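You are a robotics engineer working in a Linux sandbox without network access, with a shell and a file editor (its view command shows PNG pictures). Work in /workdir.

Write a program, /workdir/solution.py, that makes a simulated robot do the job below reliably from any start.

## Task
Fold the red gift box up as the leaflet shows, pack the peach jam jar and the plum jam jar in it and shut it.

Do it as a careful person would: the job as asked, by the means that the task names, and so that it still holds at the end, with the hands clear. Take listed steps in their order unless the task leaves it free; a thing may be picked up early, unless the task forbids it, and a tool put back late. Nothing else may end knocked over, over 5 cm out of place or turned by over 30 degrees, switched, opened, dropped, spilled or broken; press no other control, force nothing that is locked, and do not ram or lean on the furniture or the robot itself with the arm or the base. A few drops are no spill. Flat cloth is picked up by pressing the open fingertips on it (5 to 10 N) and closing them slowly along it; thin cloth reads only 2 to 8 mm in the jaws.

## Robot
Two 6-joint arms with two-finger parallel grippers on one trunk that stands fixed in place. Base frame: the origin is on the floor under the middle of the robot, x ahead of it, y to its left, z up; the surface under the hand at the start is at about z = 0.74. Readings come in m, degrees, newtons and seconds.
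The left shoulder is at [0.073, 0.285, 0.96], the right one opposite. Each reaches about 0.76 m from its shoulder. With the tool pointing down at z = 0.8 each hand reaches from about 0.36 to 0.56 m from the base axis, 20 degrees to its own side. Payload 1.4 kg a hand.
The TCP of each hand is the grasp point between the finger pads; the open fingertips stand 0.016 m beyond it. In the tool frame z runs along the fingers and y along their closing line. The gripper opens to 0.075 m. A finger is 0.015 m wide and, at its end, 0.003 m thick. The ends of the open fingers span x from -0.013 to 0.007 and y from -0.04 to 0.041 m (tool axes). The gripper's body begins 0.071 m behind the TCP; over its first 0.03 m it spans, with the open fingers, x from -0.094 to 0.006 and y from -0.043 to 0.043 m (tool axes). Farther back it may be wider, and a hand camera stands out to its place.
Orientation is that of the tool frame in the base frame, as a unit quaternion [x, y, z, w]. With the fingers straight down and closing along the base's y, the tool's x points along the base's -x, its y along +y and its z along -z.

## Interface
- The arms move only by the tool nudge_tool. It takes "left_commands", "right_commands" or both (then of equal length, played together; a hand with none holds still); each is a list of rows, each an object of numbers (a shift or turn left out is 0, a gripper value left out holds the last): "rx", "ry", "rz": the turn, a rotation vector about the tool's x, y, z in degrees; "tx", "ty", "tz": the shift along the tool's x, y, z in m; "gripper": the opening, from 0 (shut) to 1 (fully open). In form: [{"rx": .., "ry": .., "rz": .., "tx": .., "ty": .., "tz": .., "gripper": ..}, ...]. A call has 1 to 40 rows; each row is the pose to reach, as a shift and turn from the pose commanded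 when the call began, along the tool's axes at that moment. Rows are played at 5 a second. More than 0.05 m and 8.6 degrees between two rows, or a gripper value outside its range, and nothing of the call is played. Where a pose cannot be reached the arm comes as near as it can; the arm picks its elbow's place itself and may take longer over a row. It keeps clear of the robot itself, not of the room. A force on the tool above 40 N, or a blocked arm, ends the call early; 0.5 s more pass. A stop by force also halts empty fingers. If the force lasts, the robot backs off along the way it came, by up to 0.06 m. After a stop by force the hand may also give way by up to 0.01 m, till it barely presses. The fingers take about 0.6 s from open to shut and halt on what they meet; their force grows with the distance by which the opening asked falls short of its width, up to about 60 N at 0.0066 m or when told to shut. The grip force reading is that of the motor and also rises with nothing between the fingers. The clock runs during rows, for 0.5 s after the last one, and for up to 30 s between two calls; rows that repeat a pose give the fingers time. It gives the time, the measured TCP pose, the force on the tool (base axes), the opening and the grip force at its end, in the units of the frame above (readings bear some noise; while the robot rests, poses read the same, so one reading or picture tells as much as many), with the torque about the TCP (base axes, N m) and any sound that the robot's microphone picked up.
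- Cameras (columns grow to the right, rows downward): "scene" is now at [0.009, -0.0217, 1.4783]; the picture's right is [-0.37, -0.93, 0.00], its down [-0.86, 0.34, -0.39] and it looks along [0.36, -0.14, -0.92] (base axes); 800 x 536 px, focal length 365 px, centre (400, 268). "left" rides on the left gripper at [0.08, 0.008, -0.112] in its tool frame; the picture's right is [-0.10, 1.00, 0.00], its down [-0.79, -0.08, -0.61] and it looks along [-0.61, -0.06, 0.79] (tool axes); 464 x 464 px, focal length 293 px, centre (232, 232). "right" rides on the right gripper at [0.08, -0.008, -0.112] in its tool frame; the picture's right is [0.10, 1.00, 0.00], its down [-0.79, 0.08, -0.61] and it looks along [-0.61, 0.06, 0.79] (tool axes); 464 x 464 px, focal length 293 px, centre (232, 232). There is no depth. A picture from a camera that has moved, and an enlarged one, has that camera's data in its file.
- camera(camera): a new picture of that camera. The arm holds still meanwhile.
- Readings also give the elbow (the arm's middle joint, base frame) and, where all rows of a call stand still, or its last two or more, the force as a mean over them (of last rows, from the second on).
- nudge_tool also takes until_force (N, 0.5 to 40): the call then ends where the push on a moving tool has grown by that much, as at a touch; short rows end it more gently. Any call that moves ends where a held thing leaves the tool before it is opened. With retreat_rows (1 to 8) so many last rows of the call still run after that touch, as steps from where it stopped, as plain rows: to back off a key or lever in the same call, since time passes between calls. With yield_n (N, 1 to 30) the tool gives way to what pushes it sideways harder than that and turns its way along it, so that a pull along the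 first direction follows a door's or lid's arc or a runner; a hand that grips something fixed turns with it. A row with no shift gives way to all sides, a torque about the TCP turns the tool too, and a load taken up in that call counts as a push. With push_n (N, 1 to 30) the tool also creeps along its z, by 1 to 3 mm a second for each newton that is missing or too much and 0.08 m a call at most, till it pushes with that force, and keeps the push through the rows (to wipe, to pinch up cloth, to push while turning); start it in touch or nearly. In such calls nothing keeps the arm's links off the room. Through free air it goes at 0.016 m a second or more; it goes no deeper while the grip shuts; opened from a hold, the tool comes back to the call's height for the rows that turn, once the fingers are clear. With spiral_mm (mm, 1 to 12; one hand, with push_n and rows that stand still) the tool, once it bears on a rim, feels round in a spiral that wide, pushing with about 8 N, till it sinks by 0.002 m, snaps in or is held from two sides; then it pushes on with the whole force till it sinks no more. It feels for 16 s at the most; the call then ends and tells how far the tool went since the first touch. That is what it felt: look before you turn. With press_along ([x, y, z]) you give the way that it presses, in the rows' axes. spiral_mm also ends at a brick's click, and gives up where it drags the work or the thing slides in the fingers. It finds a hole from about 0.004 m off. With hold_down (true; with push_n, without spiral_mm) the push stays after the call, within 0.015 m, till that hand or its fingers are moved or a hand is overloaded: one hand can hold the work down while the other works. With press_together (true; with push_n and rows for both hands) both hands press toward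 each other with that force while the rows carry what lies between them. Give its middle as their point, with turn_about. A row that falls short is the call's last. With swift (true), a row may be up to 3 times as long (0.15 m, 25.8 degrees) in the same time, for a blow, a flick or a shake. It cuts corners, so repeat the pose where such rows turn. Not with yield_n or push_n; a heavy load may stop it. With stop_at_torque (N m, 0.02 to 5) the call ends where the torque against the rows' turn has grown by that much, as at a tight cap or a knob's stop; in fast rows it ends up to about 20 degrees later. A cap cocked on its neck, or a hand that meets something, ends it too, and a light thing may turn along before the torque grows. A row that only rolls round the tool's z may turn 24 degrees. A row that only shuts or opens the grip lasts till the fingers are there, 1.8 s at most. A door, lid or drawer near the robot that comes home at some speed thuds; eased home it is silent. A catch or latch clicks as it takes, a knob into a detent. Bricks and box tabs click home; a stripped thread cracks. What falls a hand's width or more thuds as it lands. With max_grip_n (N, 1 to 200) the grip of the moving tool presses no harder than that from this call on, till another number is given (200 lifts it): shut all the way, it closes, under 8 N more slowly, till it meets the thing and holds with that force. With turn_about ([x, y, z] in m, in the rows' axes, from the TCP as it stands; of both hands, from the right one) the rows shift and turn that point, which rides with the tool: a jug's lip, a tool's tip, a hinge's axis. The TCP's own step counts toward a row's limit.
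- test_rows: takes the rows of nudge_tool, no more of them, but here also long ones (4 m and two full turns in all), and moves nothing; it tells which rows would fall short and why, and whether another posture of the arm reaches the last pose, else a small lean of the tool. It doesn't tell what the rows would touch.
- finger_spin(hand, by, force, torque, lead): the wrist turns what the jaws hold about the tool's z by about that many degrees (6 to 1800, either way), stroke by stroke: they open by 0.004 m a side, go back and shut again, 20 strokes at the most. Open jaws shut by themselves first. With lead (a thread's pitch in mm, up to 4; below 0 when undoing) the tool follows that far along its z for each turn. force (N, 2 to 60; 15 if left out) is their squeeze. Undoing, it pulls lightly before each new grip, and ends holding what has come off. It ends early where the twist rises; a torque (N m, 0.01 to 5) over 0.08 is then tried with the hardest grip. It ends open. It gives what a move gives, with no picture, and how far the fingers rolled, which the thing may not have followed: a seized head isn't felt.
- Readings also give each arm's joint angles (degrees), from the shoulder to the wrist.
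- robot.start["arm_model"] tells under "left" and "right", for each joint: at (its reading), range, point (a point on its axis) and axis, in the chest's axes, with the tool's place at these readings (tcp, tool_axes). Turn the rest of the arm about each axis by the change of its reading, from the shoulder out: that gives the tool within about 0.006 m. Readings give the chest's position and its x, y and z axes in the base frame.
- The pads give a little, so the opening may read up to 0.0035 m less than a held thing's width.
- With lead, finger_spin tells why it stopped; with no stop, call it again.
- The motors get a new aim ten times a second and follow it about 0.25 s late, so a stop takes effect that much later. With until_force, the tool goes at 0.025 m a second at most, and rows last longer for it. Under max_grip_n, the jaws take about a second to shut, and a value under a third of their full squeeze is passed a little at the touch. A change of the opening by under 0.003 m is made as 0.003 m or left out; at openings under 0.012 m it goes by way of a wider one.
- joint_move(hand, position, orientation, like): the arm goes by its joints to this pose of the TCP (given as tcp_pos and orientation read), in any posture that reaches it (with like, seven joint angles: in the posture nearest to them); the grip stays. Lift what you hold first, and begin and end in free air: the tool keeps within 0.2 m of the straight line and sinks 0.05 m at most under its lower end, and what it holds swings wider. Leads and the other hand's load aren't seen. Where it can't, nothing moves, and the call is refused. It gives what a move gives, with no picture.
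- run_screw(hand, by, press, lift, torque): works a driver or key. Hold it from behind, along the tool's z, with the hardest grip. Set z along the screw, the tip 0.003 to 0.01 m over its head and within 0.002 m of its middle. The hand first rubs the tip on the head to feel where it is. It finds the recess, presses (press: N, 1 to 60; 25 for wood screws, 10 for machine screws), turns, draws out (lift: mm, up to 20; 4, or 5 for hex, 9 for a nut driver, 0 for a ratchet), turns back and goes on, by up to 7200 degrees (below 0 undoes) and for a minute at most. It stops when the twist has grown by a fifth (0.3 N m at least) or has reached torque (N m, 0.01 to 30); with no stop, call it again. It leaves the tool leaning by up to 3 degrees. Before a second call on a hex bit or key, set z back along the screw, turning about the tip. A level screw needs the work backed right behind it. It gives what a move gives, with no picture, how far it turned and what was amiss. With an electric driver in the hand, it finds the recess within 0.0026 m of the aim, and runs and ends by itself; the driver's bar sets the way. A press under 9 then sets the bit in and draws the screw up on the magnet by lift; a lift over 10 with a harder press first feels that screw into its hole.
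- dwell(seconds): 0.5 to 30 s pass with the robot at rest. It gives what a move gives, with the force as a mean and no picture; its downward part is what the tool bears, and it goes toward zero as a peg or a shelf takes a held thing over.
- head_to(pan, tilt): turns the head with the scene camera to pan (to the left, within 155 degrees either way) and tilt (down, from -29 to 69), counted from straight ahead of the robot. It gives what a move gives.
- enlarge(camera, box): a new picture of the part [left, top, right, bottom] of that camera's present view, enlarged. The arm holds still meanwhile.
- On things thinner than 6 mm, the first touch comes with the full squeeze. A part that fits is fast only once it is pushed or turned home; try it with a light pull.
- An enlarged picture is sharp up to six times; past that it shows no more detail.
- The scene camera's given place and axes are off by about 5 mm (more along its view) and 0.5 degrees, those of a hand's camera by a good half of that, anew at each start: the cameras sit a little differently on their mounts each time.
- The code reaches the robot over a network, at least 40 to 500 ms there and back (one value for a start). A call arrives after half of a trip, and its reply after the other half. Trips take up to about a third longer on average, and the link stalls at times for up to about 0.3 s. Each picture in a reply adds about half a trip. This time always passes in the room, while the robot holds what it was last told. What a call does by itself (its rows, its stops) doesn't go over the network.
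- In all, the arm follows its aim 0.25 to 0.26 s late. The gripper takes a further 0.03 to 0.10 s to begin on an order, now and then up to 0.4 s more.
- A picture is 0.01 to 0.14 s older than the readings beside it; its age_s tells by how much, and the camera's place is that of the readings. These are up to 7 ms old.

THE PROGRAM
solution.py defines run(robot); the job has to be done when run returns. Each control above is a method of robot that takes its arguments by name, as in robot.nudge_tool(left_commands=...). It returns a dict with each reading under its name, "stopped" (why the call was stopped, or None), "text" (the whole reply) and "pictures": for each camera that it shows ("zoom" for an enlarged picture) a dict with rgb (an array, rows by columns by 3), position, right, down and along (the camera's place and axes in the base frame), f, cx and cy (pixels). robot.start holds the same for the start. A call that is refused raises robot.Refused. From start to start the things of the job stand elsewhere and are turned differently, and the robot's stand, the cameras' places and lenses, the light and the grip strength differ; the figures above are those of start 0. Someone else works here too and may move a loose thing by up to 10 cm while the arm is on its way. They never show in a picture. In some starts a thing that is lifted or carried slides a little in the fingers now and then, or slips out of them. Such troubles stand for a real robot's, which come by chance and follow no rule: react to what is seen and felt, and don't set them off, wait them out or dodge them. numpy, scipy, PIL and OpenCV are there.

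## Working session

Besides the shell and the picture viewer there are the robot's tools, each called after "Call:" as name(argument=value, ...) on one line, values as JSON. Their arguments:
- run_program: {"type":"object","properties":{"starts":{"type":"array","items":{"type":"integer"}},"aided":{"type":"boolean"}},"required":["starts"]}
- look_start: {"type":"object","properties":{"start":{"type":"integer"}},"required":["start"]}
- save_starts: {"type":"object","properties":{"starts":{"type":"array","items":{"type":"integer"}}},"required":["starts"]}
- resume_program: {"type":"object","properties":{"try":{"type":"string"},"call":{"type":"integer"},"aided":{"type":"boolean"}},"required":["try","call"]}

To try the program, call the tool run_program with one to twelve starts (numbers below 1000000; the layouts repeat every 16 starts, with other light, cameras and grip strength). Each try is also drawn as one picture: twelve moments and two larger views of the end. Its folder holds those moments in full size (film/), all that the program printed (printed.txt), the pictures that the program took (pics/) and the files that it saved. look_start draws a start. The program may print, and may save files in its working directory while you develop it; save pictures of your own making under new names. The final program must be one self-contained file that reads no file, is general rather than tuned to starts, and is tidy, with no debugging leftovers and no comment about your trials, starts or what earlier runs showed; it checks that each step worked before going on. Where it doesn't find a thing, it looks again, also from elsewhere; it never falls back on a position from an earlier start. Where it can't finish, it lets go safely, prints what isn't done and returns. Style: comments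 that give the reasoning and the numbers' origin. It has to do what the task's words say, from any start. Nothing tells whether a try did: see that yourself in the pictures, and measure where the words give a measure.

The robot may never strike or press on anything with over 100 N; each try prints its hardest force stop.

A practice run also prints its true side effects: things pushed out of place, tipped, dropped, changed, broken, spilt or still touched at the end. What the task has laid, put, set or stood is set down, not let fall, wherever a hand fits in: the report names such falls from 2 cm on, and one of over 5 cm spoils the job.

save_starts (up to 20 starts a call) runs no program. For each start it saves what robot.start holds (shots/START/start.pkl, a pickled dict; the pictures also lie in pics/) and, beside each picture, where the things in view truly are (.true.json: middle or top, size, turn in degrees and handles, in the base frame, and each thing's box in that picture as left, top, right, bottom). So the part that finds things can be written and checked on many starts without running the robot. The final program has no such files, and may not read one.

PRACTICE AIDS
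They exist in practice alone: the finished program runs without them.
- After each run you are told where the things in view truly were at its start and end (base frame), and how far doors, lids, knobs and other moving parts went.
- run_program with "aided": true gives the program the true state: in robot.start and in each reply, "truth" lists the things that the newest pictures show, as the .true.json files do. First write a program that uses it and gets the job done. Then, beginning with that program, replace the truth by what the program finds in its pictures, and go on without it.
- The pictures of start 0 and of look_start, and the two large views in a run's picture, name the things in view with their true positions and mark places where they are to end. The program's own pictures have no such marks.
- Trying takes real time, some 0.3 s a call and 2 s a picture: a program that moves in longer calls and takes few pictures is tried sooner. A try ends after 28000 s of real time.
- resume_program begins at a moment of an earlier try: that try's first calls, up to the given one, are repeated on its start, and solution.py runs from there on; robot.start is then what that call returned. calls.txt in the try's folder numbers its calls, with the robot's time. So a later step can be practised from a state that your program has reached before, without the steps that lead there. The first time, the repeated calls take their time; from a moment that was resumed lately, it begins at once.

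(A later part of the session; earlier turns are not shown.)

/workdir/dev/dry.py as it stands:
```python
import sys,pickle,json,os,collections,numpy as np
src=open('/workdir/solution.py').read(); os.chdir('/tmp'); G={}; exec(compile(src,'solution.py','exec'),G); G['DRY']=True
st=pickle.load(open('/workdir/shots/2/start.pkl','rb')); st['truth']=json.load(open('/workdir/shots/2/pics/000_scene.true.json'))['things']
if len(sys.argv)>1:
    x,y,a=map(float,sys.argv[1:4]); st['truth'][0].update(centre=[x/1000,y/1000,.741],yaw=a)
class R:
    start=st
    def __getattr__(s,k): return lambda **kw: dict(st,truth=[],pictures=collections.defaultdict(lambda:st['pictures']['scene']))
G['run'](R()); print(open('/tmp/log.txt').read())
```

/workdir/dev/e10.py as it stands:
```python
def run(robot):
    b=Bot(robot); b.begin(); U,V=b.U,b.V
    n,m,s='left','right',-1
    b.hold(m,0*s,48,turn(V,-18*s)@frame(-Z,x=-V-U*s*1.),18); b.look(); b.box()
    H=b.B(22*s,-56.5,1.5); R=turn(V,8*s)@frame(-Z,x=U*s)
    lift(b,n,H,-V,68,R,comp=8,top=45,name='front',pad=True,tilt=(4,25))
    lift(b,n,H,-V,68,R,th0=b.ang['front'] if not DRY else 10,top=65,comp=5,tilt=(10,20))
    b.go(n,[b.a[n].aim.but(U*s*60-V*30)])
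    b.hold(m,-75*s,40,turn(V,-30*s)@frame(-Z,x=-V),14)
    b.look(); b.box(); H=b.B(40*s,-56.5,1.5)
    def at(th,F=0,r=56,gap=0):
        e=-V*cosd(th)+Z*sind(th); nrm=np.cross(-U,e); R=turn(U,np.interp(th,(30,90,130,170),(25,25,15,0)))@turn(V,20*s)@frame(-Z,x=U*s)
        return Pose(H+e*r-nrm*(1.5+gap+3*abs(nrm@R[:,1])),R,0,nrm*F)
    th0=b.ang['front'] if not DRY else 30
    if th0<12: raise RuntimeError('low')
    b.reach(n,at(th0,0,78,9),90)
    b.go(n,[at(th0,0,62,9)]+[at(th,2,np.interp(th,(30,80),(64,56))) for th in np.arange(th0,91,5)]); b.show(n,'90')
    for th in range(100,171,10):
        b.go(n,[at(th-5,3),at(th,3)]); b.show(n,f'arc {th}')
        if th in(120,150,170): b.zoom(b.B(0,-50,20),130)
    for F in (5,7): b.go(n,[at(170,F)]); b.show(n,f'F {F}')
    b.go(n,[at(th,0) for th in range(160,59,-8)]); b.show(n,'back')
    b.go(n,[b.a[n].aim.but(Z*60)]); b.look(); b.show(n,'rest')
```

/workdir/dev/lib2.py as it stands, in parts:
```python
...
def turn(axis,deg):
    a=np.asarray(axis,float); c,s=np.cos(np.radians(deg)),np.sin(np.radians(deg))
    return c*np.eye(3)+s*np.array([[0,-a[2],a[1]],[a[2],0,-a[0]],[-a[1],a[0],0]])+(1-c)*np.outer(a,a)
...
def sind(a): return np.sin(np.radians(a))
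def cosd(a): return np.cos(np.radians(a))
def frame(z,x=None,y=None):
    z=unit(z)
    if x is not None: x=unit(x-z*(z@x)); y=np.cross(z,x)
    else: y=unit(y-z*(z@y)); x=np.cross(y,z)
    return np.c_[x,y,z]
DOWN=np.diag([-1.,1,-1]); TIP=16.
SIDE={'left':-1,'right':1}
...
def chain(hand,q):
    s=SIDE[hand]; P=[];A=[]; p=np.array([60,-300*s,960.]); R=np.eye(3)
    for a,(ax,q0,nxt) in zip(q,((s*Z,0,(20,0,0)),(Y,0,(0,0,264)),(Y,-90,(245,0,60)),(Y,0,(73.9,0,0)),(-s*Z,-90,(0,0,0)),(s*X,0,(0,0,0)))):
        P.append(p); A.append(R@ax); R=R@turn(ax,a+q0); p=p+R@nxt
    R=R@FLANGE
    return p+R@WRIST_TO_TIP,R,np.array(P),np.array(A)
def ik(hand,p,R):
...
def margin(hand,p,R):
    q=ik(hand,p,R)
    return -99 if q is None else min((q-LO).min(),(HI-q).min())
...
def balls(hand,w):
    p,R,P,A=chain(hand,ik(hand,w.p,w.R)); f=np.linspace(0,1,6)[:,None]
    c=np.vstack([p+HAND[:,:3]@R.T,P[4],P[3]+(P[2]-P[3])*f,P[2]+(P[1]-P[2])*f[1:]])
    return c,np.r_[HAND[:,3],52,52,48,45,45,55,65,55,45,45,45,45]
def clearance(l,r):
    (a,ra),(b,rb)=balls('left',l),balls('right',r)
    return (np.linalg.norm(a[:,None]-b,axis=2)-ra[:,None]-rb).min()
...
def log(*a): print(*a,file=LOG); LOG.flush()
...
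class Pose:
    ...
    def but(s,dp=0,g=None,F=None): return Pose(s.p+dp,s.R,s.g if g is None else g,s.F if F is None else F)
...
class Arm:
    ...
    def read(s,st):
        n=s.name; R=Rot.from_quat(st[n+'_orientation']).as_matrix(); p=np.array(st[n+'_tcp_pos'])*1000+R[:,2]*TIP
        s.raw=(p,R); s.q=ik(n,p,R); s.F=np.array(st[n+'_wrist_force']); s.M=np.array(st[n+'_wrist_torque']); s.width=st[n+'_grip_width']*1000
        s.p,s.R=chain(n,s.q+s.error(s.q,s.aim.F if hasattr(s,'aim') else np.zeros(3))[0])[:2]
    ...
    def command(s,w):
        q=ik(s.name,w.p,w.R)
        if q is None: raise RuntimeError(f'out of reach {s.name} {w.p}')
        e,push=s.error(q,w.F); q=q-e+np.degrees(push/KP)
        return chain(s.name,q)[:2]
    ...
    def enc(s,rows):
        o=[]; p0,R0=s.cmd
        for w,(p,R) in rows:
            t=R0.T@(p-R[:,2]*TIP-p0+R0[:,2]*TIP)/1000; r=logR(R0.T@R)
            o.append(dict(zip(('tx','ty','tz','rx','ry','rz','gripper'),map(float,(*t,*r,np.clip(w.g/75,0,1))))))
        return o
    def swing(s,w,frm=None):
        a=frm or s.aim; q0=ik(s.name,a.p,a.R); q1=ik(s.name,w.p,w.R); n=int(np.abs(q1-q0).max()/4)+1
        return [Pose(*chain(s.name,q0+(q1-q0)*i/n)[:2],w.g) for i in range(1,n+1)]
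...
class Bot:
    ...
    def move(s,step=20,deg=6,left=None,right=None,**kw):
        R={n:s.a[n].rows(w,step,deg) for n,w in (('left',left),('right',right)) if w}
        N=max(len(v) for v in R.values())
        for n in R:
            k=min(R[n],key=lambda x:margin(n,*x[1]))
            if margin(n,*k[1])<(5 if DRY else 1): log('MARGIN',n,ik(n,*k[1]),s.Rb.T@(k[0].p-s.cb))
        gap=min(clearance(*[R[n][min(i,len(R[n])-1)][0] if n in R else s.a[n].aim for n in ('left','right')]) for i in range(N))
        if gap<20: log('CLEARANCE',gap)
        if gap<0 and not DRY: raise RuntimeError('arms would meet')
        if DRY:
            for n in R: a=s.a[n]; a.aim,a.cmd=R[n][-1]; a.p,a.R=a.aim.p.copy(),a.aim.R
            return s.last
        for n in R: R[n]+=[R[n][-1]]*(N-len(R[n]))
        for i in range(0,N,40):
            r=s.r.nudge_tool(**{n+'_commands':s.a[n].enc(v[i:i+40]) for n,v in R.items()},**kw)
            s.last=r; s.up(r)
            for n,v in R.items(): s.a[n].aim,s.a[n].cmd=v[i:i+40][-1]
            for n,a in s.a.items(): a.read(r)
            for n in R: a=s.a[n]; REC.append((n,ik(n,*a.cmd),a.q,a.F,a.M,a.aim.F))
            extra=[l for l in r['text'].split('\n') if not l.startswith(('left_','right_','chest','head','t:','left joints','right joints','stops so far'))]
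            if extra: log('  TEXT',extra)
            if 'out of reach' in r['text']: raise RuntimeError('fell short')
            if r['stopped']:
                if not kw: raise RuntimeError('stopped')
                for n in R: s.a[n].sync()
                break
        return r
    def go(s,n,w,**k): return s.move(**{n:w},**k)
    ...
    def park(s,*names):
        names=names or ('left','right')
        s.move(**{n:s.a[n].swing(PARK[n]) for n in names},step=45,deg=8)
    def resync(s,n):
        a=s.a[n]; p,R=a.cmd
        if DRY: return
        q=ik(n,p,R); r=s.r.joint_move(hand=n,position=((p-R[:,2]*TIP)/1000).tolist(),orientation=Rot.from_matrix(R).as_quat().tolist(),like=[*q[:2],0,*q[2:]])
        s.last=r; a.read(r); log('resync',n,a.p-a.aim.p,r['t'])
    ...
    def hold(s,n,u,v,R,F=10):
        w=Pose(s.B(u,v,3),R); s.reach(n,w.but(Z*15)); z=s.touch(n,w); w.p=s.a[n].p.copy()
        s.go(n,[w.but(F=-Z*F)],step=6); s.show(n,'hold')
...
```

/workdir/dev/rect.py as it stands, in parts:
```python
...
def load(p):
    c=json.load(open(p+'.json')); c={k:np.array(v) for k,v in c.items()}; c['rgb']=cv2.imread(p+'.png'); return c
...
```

View /workdir/pics/m.png

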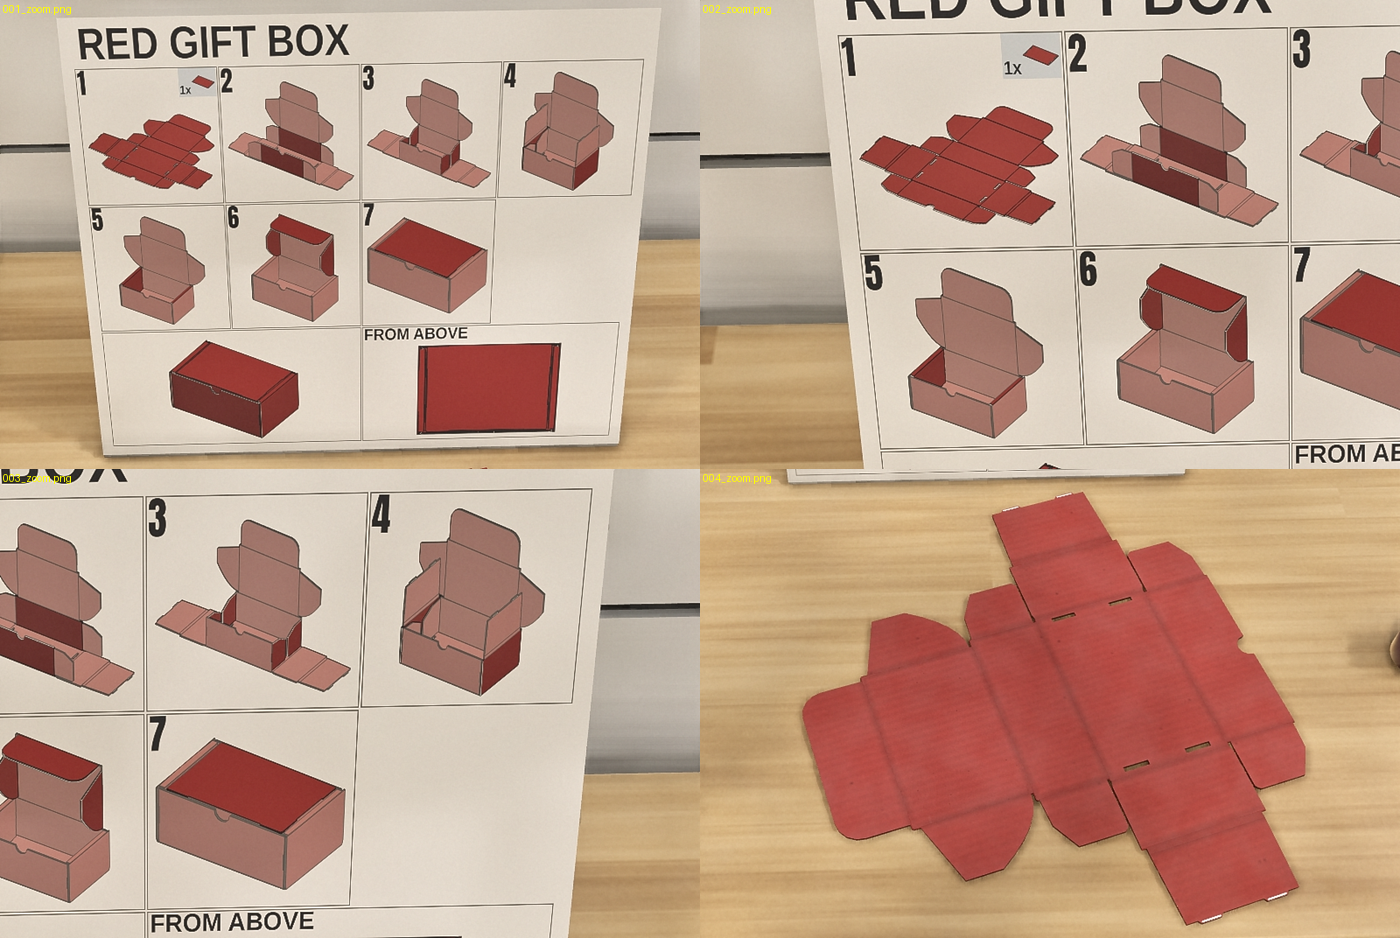

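```bash
cd /workdir; cut -c1-260 runs/019_start2/log.txt; cat runs/019_start2/calls.txt | cut -c1-150 | tail -5; python3 - <<'E'
import pickle,re,numpy as np,os
os.chdir('/tmp')
exec(open('/workdir/dev/lib2.py').read())
D=pickle.load(open('/workdir/runs/020_start2/col.pkl','rb'))
out=[]
for rows,t in D:
    c=[clearance(Pose(*l),Pose(*r)) for l,r in zip(rows['left'],rows['right'])]
    m=[int(x) for x in re.findall(r'row (\d+): the arm would meet',t)]
    if m: out.append(round(c[min(m)-1]))
    else: out.append(('ok',round(min(c))))
print(sorted(x for x in out if not isinstance(x,tuple)))
print(sorted(x[1] for x in out if isinstance(x,tuple)))
print(set(re.sub(r'[\d.]+','#',t)[:130] for _,t in D))
E
```

```text
resync left [0.1 0.7 1.1] 4.0
resync right [ 0.3 -0.1 -0.6] 4.7
touch r t13 tip [ 0.5 47.5  3.1] err [ 0.5 -0.5  2.1] F [ 0.4 -0.6  1.7] w0 |  | box [0. 0.] -94.0 0
hold r t16 tip [-0.4 50.7  4.3] err [-0.9  3.2  1.2] F [-0.2  2.  18.4] w0 |  | box [0. 0.] -94.0 0
  TEXT ['left hand out of reach, approached as far as the arm can: row 16 (row 16: the arm would meet the other arm; short by 0.012 m and 3.0 degrees)']
7 10.8 s nudge_tool
8 13.0 s nudge_tool
9 16.0 s nudge_tool
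10 16.1 s camera
11 20.0 s nudge_tool
[-43, -42, -36, -36, -32, -32, -32, -31, -29, -28, -27, -26, -24, -20, -19, -19, -15, -11, -10, -10, -7, -2, -2, -1, 0, 1, 6, 11, 12, 16, 18, 20, 21, 22, 29, 34, 329]
[-90, -86, -84, -82, -81, -80, -77, -77, -76, -75, -72, -71, -70, -68, -66, -66, -66, -66, -65, -64, -64, -64, -62, -62, -62, -62, -61, -61, -60, -60, -60, -59, -58, -58, -58, -57, -57, -57, -57, -57, -55, -55, -55, -55, -55, -54, -54, -53, -53, -53, -53, -52, -52, -52, -52, -51, -51, -51, -50, -49, -49, -49, -48, -48, -48, -48, -47, -47, -45, -45, -44, -44, -44, -43, -43, -43, -42, -42, -42, -42, -41, -41, -40, -40, -40, -40, -40, -39, -39, -39, -38, -37, -36, -36, -36, -36, -36, -35, -35, -35, -34, -33, -33, -33, -33, -32, -32, -32, -31, -31, -29, -29, -28, -28, -28, -27, -27, -27, -26, -26, -26, -25, -24, -24, -24, -24, -23, -23, -23, -23, -21, -20, -20, -18, -18, -17, -16, -16, -16, -16, -15, -15, -13, -12, -12, -11, -9, -7, -7, -6, -4, -3, 0, 1, 2, 2, 3, 3, 4, 5, 9, 11, 11, 11, 13, 13, 17, 20, 21, 21, 23, 24, 24, 24, 32, 34, 48, 48, 57, 65, 67, 77, 88]
{'every row is in reach', 'left hand would fall short: row #, # (row #: the arm would meet the other arm; short by # m and # degrees; another posture of the ', 'left hand would fall short: row #, #, #, #, #, #, #, #, #, #, #, #, #, #, #, #, #, #, #, #, #, #, #, #, #, #, #, #, #, #, #, #, #,', 'left hand would fall short: row # (row #: the arm would meet the other arm; short by # m and # degrees; another posture of the arm', 'right hand would fall short: row # (row #: the arm would meet the other arm; short by # m and # degrees; another posture of the ar'}
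```

```bash
cd /workdir; python3 - <<'E'
import re
s=open('dev/lib2.py').read()
s=s.replace("""        if gap<20: log('CLEARANCE',gap)
""","""        cg=[clearance(*[Pose(*(R[n][min(i,len(R[n])-1)][1] if n in R else s.a[n].cmd)) for n in ('left','right')]) for i in range(N)]
        if min(gap,min(cg))<30: log('CLEARANCE',round(gap),'cmd',round(min(cg)),'row',np.argmin(cg)+1,N)
""")
open('dev/lib2.py','w').write(s)
E
cat dev/lib2.py dev/e10.py > solution.py; python3 dev/dry.py | cut -c1-150 | head -40
```

```text
touch right [ 27.   55.5  75.4  38.9  75.1 -15.8]
hold right [ 27.   61.   78.5  38.7  78.9 -16.7]
CLEARANCE 31 cmd 21 row 16 18
CLEARANCE 34 cmd 26 row 1 3
CLEARANCE 34 cmd 27 row 1 6
touch left [ 54.9  46.2  92.9  32.8  85.9 -41. ]
CLEARANCE 31 cmd 7 row 12 12
pressed left [ 52.3  45.6  89.6  25.   92.7 -43.6]
CLEARANCE 32 cmd 10 row 1 15
carried left [ 58.5  34.5 104.1  18.1 106.  -41.4]
off left [ 61.6  30.3 105.   23.7 104.4 -39. ]
pressed left [ 59.6  39.7 103.2  19.7  96.2 -37.3]
carried left [ 59.3  35.2 103.4  23.7 100.3 -39.3]
off left [ 61.3  30.1 102.5  29.3 100.3 -37.9]
touch right [10.2 49.8 93.5 28.1 62.  13.1]
hold right [10.2 53.4 95.4 27.1 69.4 11.5]
90 left [ 52.5  25.4 119.7   0.7  94.  -49. ]
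arc 100 left [ 50.3  27.1 115.7   3.9  92.  -50. ]
arc 110 left [ 48.4  29.4 111.7   7.8  89.3 -50.8]
arc 120 left [ 46.7  32.  107.8  11.6  86.7 -51.5]
arc 130 left [ 45.1  34.9 103.8  15.3  84.3 -52.1]
arc 140 left [ 43.4  38.6  98.4  20.5  81.1 -52.7]
arc 150 left [ 42.   42.5  93.   25.7  78.1 -53.3]
arc 160 left [ 40.7  46.6  87.5  30.9  75.3 -53.9]
arc 170 left [ 39.7  50.9  82.   36.   72.6 -54.4]
F 5 left [ 39.6  51.5  82.3  35.9  73.  -54.5]
F 7 left [ 39.6  52.2  82.6  35.8  73.5 -54.6]
back left [ 56.1  24.3 124.6  -0.2  94.2 -45.9]
rest left [ 56.1  15.7 119.5  13.4  94.2 -45.9]
```

```bash
cd /workdir; cat > dev/e11.py <<'E'
def run(robot):
    b=Bot(robot); b.park(); b.resync('left'); b.resync('right'); rng=np.random.default_rng(0); D=[]
    def rand(n,y,z):
        s=SIDE[n]; az=rng.uniform(0,360); R=turn(X,s*rng.uniform(-5,30))@turn([cosd(az),sind(az),0],rng.uniform(0,30))@turn(Z,s*rng.uniform(-90,90))@DOWN
        return Pose([rng.uniform(300,500),y,z],R,rng.choice([0,0,75]))
    for k in range(16):
        while True:
            w=rand('right',rng.uniform(-60,40),815)
            if margin('right',w.p,w.R)>8: break
        b.go('right',b.a['right'].swing(w),step=45,deg=8); m=0
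        while m<22:
            l=rand('left',w.p[1]-30,rng.uniform(765,860)); l.p[0]=w.p[0]+rng.uniform(-130,130)
            rows=[l.but(Y*d) for d in np.r_[400,np.linspace(300,0,39)]]
            if min(margin('left',v.p,v.R) for v in rows)<4: continue
            m+=1
            if DRY: continue
            r=robot.test_rows(left_commands=b.a['left'].enc([(v,(v.p,v.R)) for v in rows]))
            D.append(([(v.p,v.R,v.g) for v in rows],b.a['right'].raw,b.a['right'].cmd,w.g,r['text']))
    pickle.dump(D,open('col.pkl','wb'))
E
cat dev/lib2.py dev/e11.py > solution.py; python3 dev/dry.py | cut -c1-150 | head -40
```

```text
(no output)
```

Call:
run_program(starts=[2], aided=true)

```text
start 2: the program ran to its end; ended at 95 s after 371 calls; force stops 0; side effects: none; picture: runs/021_start2/film.png
truly, at the start (base frame, m): red gift box middle [0.408, -0.059, 0.741], turned -94.0 degrees; peach jam jar middle [0.488, 0.273, 0.761], turned -65.0 degrees; red gift box inside top [0.412, -0.059, 0.743], turned -94.0 degrees; plum jam jar middle [0.243, -0.339, 0.761], turned -74.0 degrees; red gift box right front ear middle [0.312, -0.168, 0.741], turned to -0.0 degrees (shut 90.0, open 0.0); red gift box right wall top middle [0.397, -0.223, 0.741], turned to 0.0 degrees (shut 90.0, open 0.0); red gift box right inner wall middle [0.395, -0.26, 0.741], turned to 0.0 degrees (shut 90.0, open 0.0); red gift box right outer wall middle [0.4, -0.186, 0.741], turned to -0.0 degrees (shut 90.0, open 0.0); red gift box right back ear middle [0.489, -0.179, 0.741], turned to 0.0 degrees (shut 90.0, open 0.0); red gift box front wall middle [0.318, -0.053, 0.741], turned to 0.0 degrees (shut 90.0, open 0.0); red gift box back wall middle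 [0.498, -0.064, 0.741], turned to -0.0 degrees (shut 90.0, open 0.0); red gift box right lid wing middle [0.58, -0.177, 0.741], turned to 0.0 degrees (shut 90.0, open 0.0); red gift box left front ear middle [0.326, 0.062, 0.741], turned to -0.0 degrees (shut 90.0, open 0.0); red gift box lid middle [0.587, -0.07, 0.741], turned to -0.0 degrees (shut 90.0, open 0.0); red gift box left outer wall middle [0.416, 0.069, 0.741], turned to -0.0 degrees (shut 90.0, open 0.0); red gift box left back ear middle [0.504, 0.051, 0.741], turned to 0.0 degrees (shut 90.0, open 0.0)
truly, at the end (base frame, m): red gift box middle [0.408, -0.059, 0.741], turned -94.0 degrees; peach jam jar middle [0.488, 0.273, 0.761], turned -65.0 degrees; red gift box inside top [0.412, -0.059, 0.743], turned -94.0 degrees; plum jam jar middle [0.243, -0.339, 0.761], turned -74.0 degrees; red gift box left front ear middle [0.326, 0.062, 0.741], turned to -0.0 degrees (shut 90.0, open 0.0); red gift box front wall middle [0.318, -0.053, 0.741], turned to 0.0 degrees (shut 90.0, open 0.0); red gift box left outer wall middle [0.416, 0.069, 0.741], turned to -0.0 degrees (shut 90.0, open 0.0); red gift box left wall top middle [0.418, 0.106, 0.741], turned to 0.0 degrees (shut 90.0, open 0.0); red gift box left inner wall middle [0.42, 0.143, 0.741], turned to 0.0 degrees (shut 90.0, open 0.0); red gift box left back ear middle [0.504, 0.051, 0.741], turned to 0.0 degrees (shut 90.0, open 0.0); red gift box back wall middle [0.498, -0.064, 0.741], turned to -0.0 degrees (shut 90.0, open 0.0); red gift box right back ear middle [0.489, -0.179, 0.741], turned to 0.0 degrees (shut 90.0, open 0.0); red gift box left lid wing middle [0.593, 0.037, 0.741], turned to 0.0 degrees (shut 90.0, open 0.0);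 red gift box lid middle [0.587, -0.07, 0.741], turned to -0.0 degrees (shut 90.0, open 0.0); red gift box tuck flap middle [0.672, -0.075, 0.741], turned to -0.0 degrees (shut 90.0, open 0.0)
truly, parts that move: red gift box right front ear turns from 90 (shut) to 0 (open) degrees: -0 at the start, -0 to -0 on the way, -0 at the end; red gift box right wall top turns from 90 (shut) to 0 (open) degrees: 0 at the start, 0 to 0 on the way, 0 at the end; red gift box right inner wall turns from 90 (shut) to 0 (open) degrees: 0 at the start, 0 to 0 on the way, 0 at the end; red gift box right outer wall turns from 90 (shut) to 0 (open) degrees: -0 at the start, -0 to -0 on the way, -0 at the end; red gift box right back ear turns from 90 (shut) to 0 (open) degrees: 0 at the start, 0 to 0 on the way, 0 at the end; red gift box front wall turns from 90 (shut) to 0 (open) degrees: 0 at the start, 0 to 0 on the way, 0 at the end; red gift box back wall turns from 90 (shut) to 0 (open) degrees: -0 at the start, -0 to -0 on the way, -0 at the end; red gift box right lid wing turns from 90 (shut) to 0 (open) degrees: 0 at the start, 0 to 0 on the way, 0 at the end
```

```bash
cd /workdir; cat > dev/colfit.py <<'E'
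import pickle,re,numpy as np,os,collections
os.chdir('/tmp')
exec(open('/workdir/dev/lib2.py').read())
D=pickle.load(open('/workdir/runs/021_start2/col.pkl','rb'))
names='tip f28 f52 railA railB railC railD mot1 mot2 st1 st2 cam wrist fa0 fa1 fa2 fa3 fa4 elbow u1 u2 u3 u4 u5'.split()
out=[]; print(collections.Counter(re.sub(r'[\d., ]+','#',d[4])[:100] for d in D))
G=collections.defaultdict(list)
for rows,raw,cmd,g,t in D:
    m=re.findall(r'row (\d+): the arm would meet the other arm; short by ([\d.]+) m',t)
    c=[clearance(Pose(*l),Pose(*raw)) for l in rows]
    if m:
        i=int(m[0][0])-1; l=Pose(*rows[i]); l.p=l.p+Y*float(m[0][1])*1000
        (a,ra),(b,rb)=balls('left',l),balls('right',Pose(*raw)); M=np.linalg.norm(a[:,None]-b,axis=2)-ra[:,None]-rb
        j,k=np.unravel_index(M.argmin(),M.shape); G[tuple(sorted((names[j],names[k])))].append(round(M.min()))
    else: out.append(round(min(c)))
for k in sorted(G,key=lambda k:-len(G[k])): print(k,sorted(G[k]))
print(sorted(out))
E
python3 dev/colfit.py
```

```text
Counter({'left#hand#would#fall#short:#row#(row#:#the#arm#would#meet#the#other#arm;#short#by#m#and#degrees;#no#': 262, 'every#row#is#in#reach': 73, 'left#hand#would#fall#short:#row#(row#:#the#arm#would#meet#the#other#arm;#short#by#m#and#degrees;#ano': 9, "left#hand#would#fall#short:#row#(row#:#the#arm#would#meet#the#robot's#body;#short#by#m#and#degrees;#": 8})
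('cam', 'wrist') [-41, -38, -38, -37, -37, -36, -36, -35, -35, -35, -35, -35, -34, -34, -34, -34, -34, -34, -33, -32, -32, -31, -30, -30, -30, -29, -28, -27, -25, -24, -21, -20, -20, -19, -19, -18, -15, -12, -9, -8, -6, -6, 3, 10, 15, 24, 25, 26, 34]
('railA', 'railB') [-46, -42, -41, -32, -31, -29, -29, -27, -26, -25, -24, -20, -19, -18, -18, -18, -13, -13, -4, -3, -2, -1, 0, 4, 8, 8, 9, 11, 12, 13, 21, 24, 24, 37]
('railB', 'railC') [-50, -37, -34, -30, -30, -25, -22, -21, -19, -18, -18, -15, -15, -13, -9, -6, -3, -1, -1, 0, 0, 4, 10, 17, 23]
('railA', 'railD') [-44, -44, -36, -33, -31, -26, -24, -24, -21, -19, -11, -11, -8, -7, 6, 8, 16, 25]
('railA', 'railC') [-41, -37, -36, -35, -33, -27, -22, -13, -11, -10, -6, 1, 15, 33]
('cam', 'mot2') [-43, -40, -38, -37, -35, -32, -32, -30, -29, -28, -25, -10]
('f52', 'railD') [-42, -41, -32, -27, -25, -21, -19, -17, -16, -15, 7, 10]
('railA', 'wrist') [-6, -5, 11, 11, 16, 22, 27, 27, 45]
('cam', 'railD') [-39, -32, -20, -16, -14, -10, 3, 9]
('f52', 'railA') [-41, -39, -23, -22, -21, -18, -13]
('railC', 'railD') [-23, -23, -21, -19, -9, -3, 22]
('railB', 'railD') [-32, -24, -18, 5, 13, 19, 26]
('railA', 'railA') [-42, -34, -16, -14, 3, 4, 14]
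('railB', 'railB') [-34, -14, -7, -7, 7, 36]
('railA', 'st2') [-33, -29, -13, -10, -6]
('wrist', 'wrist') [28, 33, 36, 46]
('cam', 'railA') [-14, 6, 8, 12]
('fa0', 'fa4') [-25, -5, 4, 16]
('cam', 'mot1') [-39, -38, -32, -31]
('f52', 'railC') [-49, -32, -29, -11]
('fa0', 'wrist') [26, 41, 45]
('cam', 'railB') [-3, 0, 7]
('cam', 'cam') [-21, -13, 10]
('f52', 'railB') [-32, -18, 0]
('railB', 'wrist') [-1, 18, 24]
('cam', 'railC') [-21, -8]
('fa0', 'fa0') [26, 39]
('railA', 'st1') [-24, 9]
('cam', 'st1') [-19, -18]
('f28', 'railD') [19]
('f52', 'f52') [-43]
('f28', 'railB') [0]
('cam', 'st2') [-8]
('mot2', 'railB') [-30]
('mot1', 'railA') [-40]
('f52', 'tip') [-22]
('fa0', 'fa1') [-21]
[-79, -54, -53, -48, -47, -45, -41, -40, -39, -39, -39, -38, -38, -37, -36, -36, -36, -34, -34, -33, -33, -33, -32, -32, -31, -30, -30, -30, -29, -28, -28, -27, -25, -24, -24, -24, -23, -22, -22, -22, -21, -21, -21, -20, -20, -20, -20, -19, -17, -16, -15, -14, -14, -13, -12, -12, -11, -11, -10, -10, -7, -6, -4, -4, 0, 3, 4, 5, 6, 7, 8, 8, 9, 10, 11, 18, 22, 25, 25, 31, 48]
```

```bash
cd /workdir; cat > dev/colfit.py <<'E'
import pickle,re,numpy as np,os,collections
from scipy.optimize import least_squares
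os.chdir('/tmp')
exec(open('/workdir/dev/lib2.py').read())
D=pickle.load(open('/workdir/runs/021_start2/col.pkl','rb'))
def pts(h,p,R):
    p,R,P,A=chain(h,ik(h,p,R)); f=np.linspace(0,1,7)[:,None]
    return np.vstack([P[2]+(P[3]-P[2])*f,(P[3]+P[4])/2,P[4]]+[P[4]+R[:,2]*d for d in (25,50,75,100,125)]+[p-R[:,2]*d for d in (0,16,35,55,75,100)])
names=['e%d'%i for i in range(7)]+['w.5','w']+['m25','m50','m75','m100','m125']+['t0','t16','t35','t55','t75','t100']
B=[];OK=[]
for rows,raw,cmd,g,t in D:
    m=re.findall(r'row (\d+): the arm would meet the other arm; short by ([\d.]+) m and ([\d.]+)',t)
    b=pts('right',*raw)
    if m:
        i=int(m[0][0])-1
        if i<2: continue
        a=pts('left',rows[i][0]+Y*float(m[0][1])*1000,rows[i][1]); B.append(np.linalg.norm(a[:,None]-b,axis=2))
    elif 'every' in t: OK.append(np.min([np.linalg.norm(pts('left',*r[:2])[:,None]-b,axis=2) for r in rows[10::2]],0))
B=np.array(B);OK=np.array(OK); print(len(B),len(OK))
M=np.percentile(np.concatenate([B,B.transpose(0,2,1)]),2,axis=0)
print('     ',' '.join('%4s'%n for n in names))
for n,r in zip(names,M): print('%5s'%n,' '.join('%4.0f'%x for x in r))
def res(r): return np.r_[(B-r[:,None]-r).min((1,2)),np.minimum(0,(OK-r[:,None]-r).min((1,2)))]
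s=least_squares(res,np.diag(M)/2,loss='soft_l1',f_scale=3); print(dict(zip(names,s.x.round()))); print(np.percentile(res(s.x)[:len(B)],[0,2,10,25,50,75,90,98,100]))
E
python3 dev/colfit.py
```

```text
271 73
        e0   e1   e2   e3   e4   e5   e6  w.5    w  m25  m50  m75 m100 m125   t0  t16  t35  t55  t75 t100
   e0  346  330  301  269  239  218  205  211  225  241  254  260  278  297  334  322  310  298  286  269
   e1  330  302  285  256  222  193  172  179  197  211  221  230  249  270  314  301  285  272  261  242
   e2  301  285  263  242  211  177  147  152  172  184  196  205  225  247  295  285  271  254  239  222
   e3  269  256  242  231  206  169  135  138  151  164  175  190  208  228  275  264  248  234  223  210
   e4  239  222  211  206  200  172  136  135  146  156  160  174  189  205  261  250  237  223  210  195
   e5  218  193  177  169  172  165  137  138  142  147  154  163  174  189  241  229  218  204  192  179
   e6  205  172  147  135  136  137  130  130  134  136  140  147  156  168  214  203  190  179  167  152
  w.5  211  179  152  138  135  138  130  129  128  125  124  125  130  139  183  173  160  148  138  127
    w  225  197  172  151  146  142  134  128  123  118  110  107  109  113  151  142  129  119  109  100
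  m25  241  211  184  164  156  147  136  125  118  110  103   94   91   94  130  118  108   99   91   84
  m50  254  221  196  175  160  154  140  124  110  103   92   85   75   73  106   97   88   81   77   73
  m75  260  230  205  190  174  163  147  125  107   94   85   74   67   58   86   76   70   65   62   61
 m100  278  249  225  208  189  174  156  130  109   91   75   67   57   51   65   58   52   50   50   52
 m125  297  270  247  228  205  189  168  139  113   94   73   58   51   41   48   43   43   40   40   46
   t0  334  314  295  275  261  241  214  183  151  130  106   86   65   48   24   24   24   36   52   72
  t16  322  301  285  264  250  229  203  173  142  118   97   76   58   43   24   22   24   34   45   64
  t35  310  285  271  248  237  218  190  160  129  108   88   70   52   43   24   24   26   29   39   56
  t55  298  272  254  234  223  204  179  148  119   99   81   65   50   40   36   34   29   32   37   50
  t75  286  261  239  223  210  192  167  138  109   91   77   62   50   40   52   45   39   37   40   49
 t100  269  242  222  210  195  179  152  127  100   84   73   61   52   46   72   64   56   50   49   50
{'e0': np.float64(15.0), 'e1': np.float64(31.0), 'e2': np.float64(41.0), 'e3': np.float64(29.0), 'e4': np.float64(35.0), 'e5': np.float64(65.0), 'e6': np.float64(44.0), 'w.5': np.float64(71.0), 'w': np.float64(68.0), 'm25': np.float64(24.0), 'm50': np.float64(38.0), 'm75': np.float64(38.0), 'm100': np.float64(22.0), 'm125': np.float64(-3.0), 't0': np.float64(9.0), 't16': np.float64(-5.0), 't35': np.float64(-11.0), 't55': np.float64(-3.0), 't75': np.float64(17.0), 't100': np.float64(26.0)}
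[-37.1 -17.   -9.8  -5.1   0.7   9.1  24.3  44.  104.5]
```

```bash
cd /workdir; cat > dev/colfit.py <<'E'
import pickle,re,numpy as np,os,collections
from scipy.optimize import least_squares
os.chdir('/tmp')
exec(open('/workdir/dev/lib2.py').read())
D=pickle.load(open('/workdir/runs/021_start2/col.pkl','rb'))
def fr(h,p,R):
    p,R,P,A=chain(h,ik(h,p,R)); return p,R,P,A
S=[];
for rows,raw,cmd,g,t in D:
    m=re.findall(r'row (\d+): the arm would meet the other arm; short by ([\d.]+) m and ([\d.]+)',t)
    b=fr('right',*raw)
    if m:
        i=int(m[0][0])-1
        if i<2: continue
        S.append((fr('left',rows[i][0]+Y*4,rows[i][1]),b,1,rows[i][2],g,m[0]))
    elif 'every' in t:
        for r in rows[-13::4]: S.append((fr('left',*r[:2]),b,0,r[2],g,0))
print(collections.Counter((s[5][1],) for s in S if s[2]).most_common(12))
def arr(k): return [np.array([s[k][j] for s in S]) for j in range(4)]
L,Rr=arr(0),arr(1); hit=np.array([s[2] for s in S])==1
def centres(F,x):
    p,R,P,A=F; c=[]
    for a,d,r in x[:5]: c.append(p+R[:,:,0]*a-R[:,:,2]*d)
    for a,d,r in x[5:7]: e=(P[:,4]-P[:,3])/73.9; c.append(P[:,3]+e*d+np.cross(e,A[:,3])*a)
    for a,d,r in x[7:]: e=(P[:,2]-P[:,3])/252; c.append(P[:,3]+e*d+np.cross(e,A[:,3])*a)
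    return np.stack(c,1)
def gap(x):
    x=x.reshape(-1,3); a,b=centres(L,x),centres(Rr,x); r=x[:,2]
    return (np.linalg.norm(a[:,:,None]-b[:,None],axis=3)-r[:,None]-r).min((1,2))
def res(x): g=gap(x); return np.r_[np.where(hit,g,np.minimum(g,0)),(x-x0)*.03]
best=None
for k in range(12):
    x0=np.array([(0,10,12),(0,50,15),(-30,85,30),(-44,120,40),(-44,170,50),(0,70,55),(0,20,65),(0,20,60),(0,70,50),(0,150,45)],float).ravel()
    s=least_squares(res,x0+np.random.default_rng(k).normal(0,8,len(x0)),loss='soft_l1',f_scale=3)
    if best is None or s.cost<best.cost: best=s
print(best.x.reshape(-1,3).round()); g=gap(best.x); print(np.percentile(g[hit],[0,2,10,25,50,75,90,95,98,100]),np.sort(g[~hit])[:8])
E
python3 dev/colfit.py
```

```text
[(('0.004',), 40), (('0.006',), 39), (('0.007',), 36), (('0.005',), 36), (('0.009',), 30), (('0.01',), 30), (('0.008',), 29), (('0.003',), 18), (('0.011',), 13)]
[[ 10.  -3.  -4.]
 [ 72.  47.   6.]
 [-68. 111.  28.]
 [ 95. 141.   4.]
 [-44. 171.  33.]
 [ 71.  74.  33.]
 [  5.  14.  47.]
 [ -6. -66.  26.]
 [-10.  83.  28.]
 [ -2. 193.  37.]]
[-31.3  -9.7  -6.7  -2.4   0.2   3.1   7.5  11.8  17.3  30.7] [-12.7  -9.9  -9.5  -8.1  -5.7  -4.   -3.7  -3. ]
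```

```bash
cd /workdir; python3 - <<'E'
s=open('dev/lib2.py').read()
s=s.replace("P[2]+(P[1]-P[2])*f[1:]])","P[2]+(P[1]-P[2])*f[1:],P[4]+np.cross(P[4]-P[3],A[3])*.96])")
s=s.replace("45,45,45,45]\ndef clearance","45,45,45,45,38]\ndef clearance")
open('dev/lib2.py','w').write(s)
E
cat >> dev/colfit.py <<'E'
c=[]
for s in S:
    if s[2]: c.append(clearance(Pose(*s[0][:2]),Pose(*s[1][:2])))
print(np.percentile(c,[0,2,10,25,50,75,90,95,98,100]))
E
sed -i 's/for k in range(12)/for k in range(1)/' dev/colfit.py; python3 dev/colfit.py | tail -1;  cat dev/lib2.py dev/e10.py > solution.py; python3 dev/dry.py | cut -c1-150 | grep -v arc | head -40
```

```text
[-50.2 -44.4 -38.2 -32.1 -21.8 -13.2  -7.7  -3.3  -0.4   5.1]
touch right [ 27.   55.5  75.4  38.9  75.1 -15.8]
hold right [ 27.   61.   78.5  38.7  78.9 -16.7]
CLEARANCE -9 cmd -31 row 16 18
CLEARANCE 25 cmd -13 row 1 3
CLEARANCE 31 cmd -7 row 1 6
touch left [ 54.9  46.2  92.9  32.8  85.9 -41. ]
CLEARANCE 31 cmd -40 row 12 12
pressed left [ 52.3  45.6  89.6  25.   92.7 -43.6]
CLEARANCE 22 cmd -40 row 1 15
carried left [ 58.5  34.5 104.1  18.1 106.  -41.4]
CLEARANCE 18 cmd -5 row 3 3
off left [ 61.6  30.3 105.   23.7 104.4 -39. ]
CLEARANCE 18 cmd -5 row 1 4
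CLEARANCE 65 cmd 18 row 8 8
pressed left [ 59.6  39.7 103.2  19.7  96.2 -37.3]
CLEARANCE 26 cmd 3 row 18 18
carried left [ 59.3  35.2 103.4  23.7 100.3 -39.3]
CLEARANCE 11 cmd -11 row 3 3
off left [ 61.3  30.1 102.5  29.3 100.3 -37.9]
CLEARANCE 24 cmd 4 row 1 4
touch right [10.2 49.8 93.5 28.1 62.  13.1]
hold right [10.2 53.4 95.4 27.1 69.4 11.5]
90 left [ 52.5  25.4 119.7   0.7  94.  -49. ]
F 5 left [ 39.6  51.5  82.3  35.9  73.  -54.5]
F 7 left [ 39.6  52.2  82.6  35.8  73.5 -54.6]
back left [ 56.1  24.3 124.6  -0.2  94.2 -45.9]
rest left [ 56.1  15.7 119.5  13.4  94.2 -45.9]
```

```bash
cd /workdir; python3 - <<'E'
s=open('dev/e10.py').read()
s=s.replace("b.hold(m,0*s,48,turn(V,-18*s)@frame(-Z,x=-V-U*s*1.),18)","b.hold(m,-5*s,40,turn(V,-26*s)@frame(-Z,x=-V-U*s*1.),16)")
s=s.replace("R=turn(V,8*s)@frame(-Z,x=U*s)\n","R=turn(V,20*s)@frame(-Z,x=U*s)\n").replace("H=b.B(22*s,","H=b.B(25*s,")
open('dev/e10.py','w').write(s)
E
cat dev/lib2.py dev/e10.py > solution.py; python3 dev/dry.py | cut -c1-150 | grep -v arc | head -40
```

```text
touch right [ 24.2  50.9  86.   29.6  67.9 -17.3]
hold right [ 24.2  55.7  88.7  30.7  73.  -18.4]
CLEARANCE 24 cmd 15 row 16 18
CLEARANCE 36 cmd 17 row 1 3
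CLEARANCE 40 cmd 18 row 1 7
touch left [ 51.2  39.2 106.7  17.5  77.5 -43.6]
CLEARANCE 39 cmd 2 row 12 12
pressed left [ 48.7  38.5 103.2   8.8  83.9 -46.3]
CLEARANCE 40 cmd 5 row 1 15
carried left [ 55.   27.3 117.4   3.4  97.6 -46.4]
off left [ 58.2  22.6 118.4   7.8  95.3 -44. ]
pressed left [ 56.1  32.8 116.6   3.   88.2 -40.7]
carried left [ 55.8  27.8 116.8   8.9  92.  -43.8]
off left [ 57.8  22.1 116.   13.8  91.5 -42.4]
touch right [10.2 49.8 93.5 28.1 62.  13.1]
hold right [10.2 53.4 95.4 27.1 69.4 11.5]
90 left [ 52.5  25.4 119.7   0.7  94.  -49. ]
F 5 left [ 39.6  51.5  82.3  35.9  73.  -54.5]
F 7 left [ 39.6  52.2  82.6  35.8  73.5 -54.6]
back left [ 56.1  24.3 124.6  -0.2  94.2 -45.9]
rest left [ 56.1  15.7 119.5  13.4  94.2 -45.9]
```

Call:
run_program(starts=[2], aided=true)

```text
start 2: the program crashed; ended at 27 s after 15 calls; force stops 0; side effects: jam box is still touched; picture: runs/022_start2/film.png
truly, at the start (base frame, m): red gift box middle [0.408, -0.059, 0.741], turned -94.0 degrees; peach jam jar middle [0.488, 0.273, 0.761], turned -65.0 degrees; red gift box inside top [0.412, -0.059, 0.743], turned -94.0 degrees; plum jam jar middle [0.243, -0.339, 0.761], turned -74.0 degrees; red gift box right front ear middle [0.312, -0.168, 0.741], turned to -0.0 degrees (shut 90.0, open 0.0); red gift box right wall top middle [0.397, -0.223, 0.741], turned to 0.0 degrees (shut 90.0, open 0.0); red gift box right inner wall middle [0.395, -0.26, 0.741], turned to 0.0 degrees (shut 90.0, open 0.0); red gift box right outer wall middle [0.4, -0.186, 0.741], turned to -0.0 degrees (shut 90.0, open 0.0); red gift box right back ear middle [0.489, -0.179, 0.741], turned to 0.0 degrees (shut 90.0, open 0.0); red gift box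 front wall middle [0.318, -0.053, 0.741], turned to 0.0 degrees (shut 90.0, open 0.0); red gift box back wall middle [0.498, -0.064, 0.741], turned to -0.0 degrees (shut 90.0, open 0.0); red gift box right lid wing middle [0.58, -0.177, 0.741], turned to 0.0 degrees (shut 90.0, open 0.0); red gift box left front ear middle [0.326, 0.062, 0.741], turned to -0.0 degrees (shut 90.0, open 0.0); red gift box lid middle [0.587, -0.07, 0.741], turned to -0.0 degrees (shut 90.0, open 0.0); red gift box left outer wall middle [0.416, 0.069, 0.741], turned to -0.0 degrees (shut 90.0, open 0.0); red gift box left back ear middle [0.504, 0.051, 0.741], turned to 0.0 degrees (shut 90.0, open 0.0)
truly, at the end (base frame, m): red gift box middle [0.419, -0.06, 0.741], turned -97.0 degrees; peach jam jar middle [0.488, 0.273, 0.761], turned -65.0 degrees; red gift box inside top [0.423, -0.06, 0.743], turned -97.0 degrees; plum jam jar middle [0.243, -0.339, 0.761], turned -74.0 degrees; red gift box back wall middle [0.509, -0.071, 0.742], turned to 0.0 degrees (shut 90.0, open 0.0); red gift box front wall middle [0.329, -0.049, 0.741], turned to -0.0 degrees (shut 90.0, open 0.0); red gift box right back ear middle [0.493, -0.185, 0.742], turned to 0.0 degrees (shut 90.0, open 0.0); red gift box left front ear middle [0.344, 0.065, 0.742], turned to 0.0 degrees (shut 90.0, open 0.0); red gift box right outer wall middle [0.403, -0.187, 0.742], turned to 0.0 degrees (shut 90.0, open 0.0); red gift box left outer wall middle [0.434, 0.067, 0.742], turned to 0.0 degrees (shut 90.0, open 0.0); red gift box left back ear middle [0.521, 0.044, 0.742], turned to 0.1 degrees (shut 90.0, open 0.0); red gift box lid middle [0.597, -0.081, 0.742], turned to -0.0 degrees (shut 90.0, open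 0.0); red gift box right front ear middle [0.316, -0.164, 0.742], turned to 0.0 degrees (shut 90.0, open 0.0); red gift box right wall top middle [0.399, -0.224, 0.742], turned to -0.0 degrees (shut 90.0, open 0.0); red gift box left wall top middle [0.438, 0.104, 0.742], turned to -0.0 degrees (shut 90.0, open 0.0); red gift box right lid wing middle [0.584, -0.188, 0.742], turned to 0.0 degrees (shut 90.0, open 0.0)
truly, parts that move: red gift box right front ear turns from 90 (shut) to 0 (open) degrees: -0 at the start, -0 to -0 on the way, 0 at the end; red gift box right wall top turns from 90 (shut) to 0 (open) degrees: 0 at the start, 0 to 0 on the way, -0 at the end; red gift box right inner wall turns from 90 (shut) to 0 (open) degrees: 0 at the start, 0 to 0 on the way, 0 at the end; red gift box right outer wall turns from 90 (shut) to 0 (open) degrees: -0 at the start, -0 to -0 on the way, 0 at the end; red gift box right back ear turns from 90 (shut) to 0 (open) degrees: 0 at the start, 0 to 0 on the way, 0 at the end; red gift box front wall turns from 90 (shut) to 0 (open) degrees: 0 at the start, 0 to 0 on the way, -0 at the end; red gift box back wall turns from 90 (shut) to 0 (open) degrees: -0 at the start, -0 to -0 on the way, 0 at the end; red gift box right lid wing turns from 90 (shut) to 0 (open) degrees: 0 at the start, 0 to 0 on the way, 0 at the end
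Traceback (most recent call last):
  File "solution.py", line 221, in run
    lift(b,n,H,-V,68,R,comp=8,top=45,name='front',pad=True,tilt=(4,25))
    ~~~~^^^^^^^^^^^^^^^^^^^^^^^^^^^^^^^^^^^^^^^^^^^^^^^^^^^^^^^^^^^^^^^
  File "solution.py", line 197, in lift
    if np.linalg.norm(a.p-w.p)>22 and th<5: raise RuntimeError('slipped')
                                            ^^^^^^^^^^^^^^^^^^^^^^^^^^^^^
RuntimeError: slipped
```

```bash
cd /workdir; cut -c1-200 $(ls -d runs/* | tail -1)/log.txt
```

```text
resync left [-0.2  1.1  1.4] 4.0
resync right [ 0.5 -0.1  0.1] 4.8
touch r t13 tip [ 5.1 39.8  4. ] err [ 0.1 -0.2  3. ] F [ 0.6 -0.2  2.6] w0 |  | box [0. 0.] -94.0 0
hold r t16 tip [ 3.5 42.4  4.8] err [-1.6  2.6  0.8] F [-1.4 -1.2 15.1] w0 |  | box [0. 0.] -94.0 0
CLEARANCE 24 cmd 15 row 16 18
CLEARANCE 37 cmd 17 row 1 3
CLEARANCE 41 cmd 19 row 1 7
touch l t23 tip [-20.4 -94.2   6.8] err [-0.6 -0.9  4.3] F [-0.7 -0.2  4.6] w75 |  | box [0. 0.] -94.0 0
CLEARANCE 38 cmd 2 row 12 12
pressed l t26 tip [ -8.3 -35.9  25.4] err [11.5 51.3 18.6] F [0.2 0.1 0.7] w75 |  | box [ 0. 11.] -97.0 0
CLEARANCE 39 cmd 5 row 1 1
```

```bash
cd /workdir; cat > /tmp/s.py <<'E'
import os,pickle; os.chdir('/tmp'); exec(open('/workdir/dev/lib2.py').read())
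st=pickle.load(open('/workdir/shots/2/start.pkl','rb')); A={n:Arm(st,n,np.zeros(6)) for n in SIDE}
U,V=-Y,X; c=np.array([408,-59,740.]); B=lambda u,v,z:c+U*u+V*v+Z*z
for u in (-70,-25,25,70):
  for lean in (0,10):
    w=Pose(B(u,-127,0),turn(V,-lean)@frame(-Z,x=-U),0,V*8); best=[]
    for hl in (15,25,35):
      for fl in (-20,-10,0,10):
        for roll in (-40,0,40,80):
            h=Pose(B(u,48,3),turn(U,fl)@turn(V,hl)@turn(Z,roll)@frame(-Z,x=-V),0,-Z*15-V*4)
            try: cw,ch=A['left'].command(w),A['right'].command(h)
            except Exception: continue
            if min(margin('left',*cw),margin('right',*ch))<4: continue
            best.append((round(min(clearance(w,h),clearance(Pose(*cw),Pose(*ch)))),hl,fl,roll))
    print(u,lean,sorted(best)[::-1][:3],[b for b in sorted(best)[::-1] if b[1]==25][:1])
E
python3 /tmp/s.py
```

```text
-70 0 [(-8, 35, -20, -40), (-12, 25, -10, -40), (-15, 35, 0, 0)] [(-12, 25, -10, -40)]
-70 10 [(14, 35, -20, -40), (13, 25, -20, -40), (9, 35, -20, 0)] [(13, 25, -20, -40)]
-25 0 [(-9, 35, -10, 80), (-10, 25, 0, 40), (-10, 25, -10, -40)] [(-10, 25, 0, 40)]
-25 10 [(10, 35, -20, -40), (-2, 35, -20, 0), (-3, 35, 0, 0)] [(-5, 25, -20, -40)]
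25 0 [(-3, 35, -10, 80), (-5, 35, -10, 40), (-8, 35, 0, 40)] [(-9, 25, 0, 40)]
25 10 [(-2, 35, -20, -40), (-4, 35, 0, 0), (-5, 35, -10, 40)] [(-14, 25, 0, 40)]
70 0 [(-2, 35, 0, 40), (-10, 35, 0, 80), (-10, 35, -10, 40)] [(-11, 25, -10, -40)]
70 10 [(-4, 35, 0, 0), (-4, 35, -10, 80), (-5, 35, -10, 40)] [(-7, 25, -10, 80)]
```

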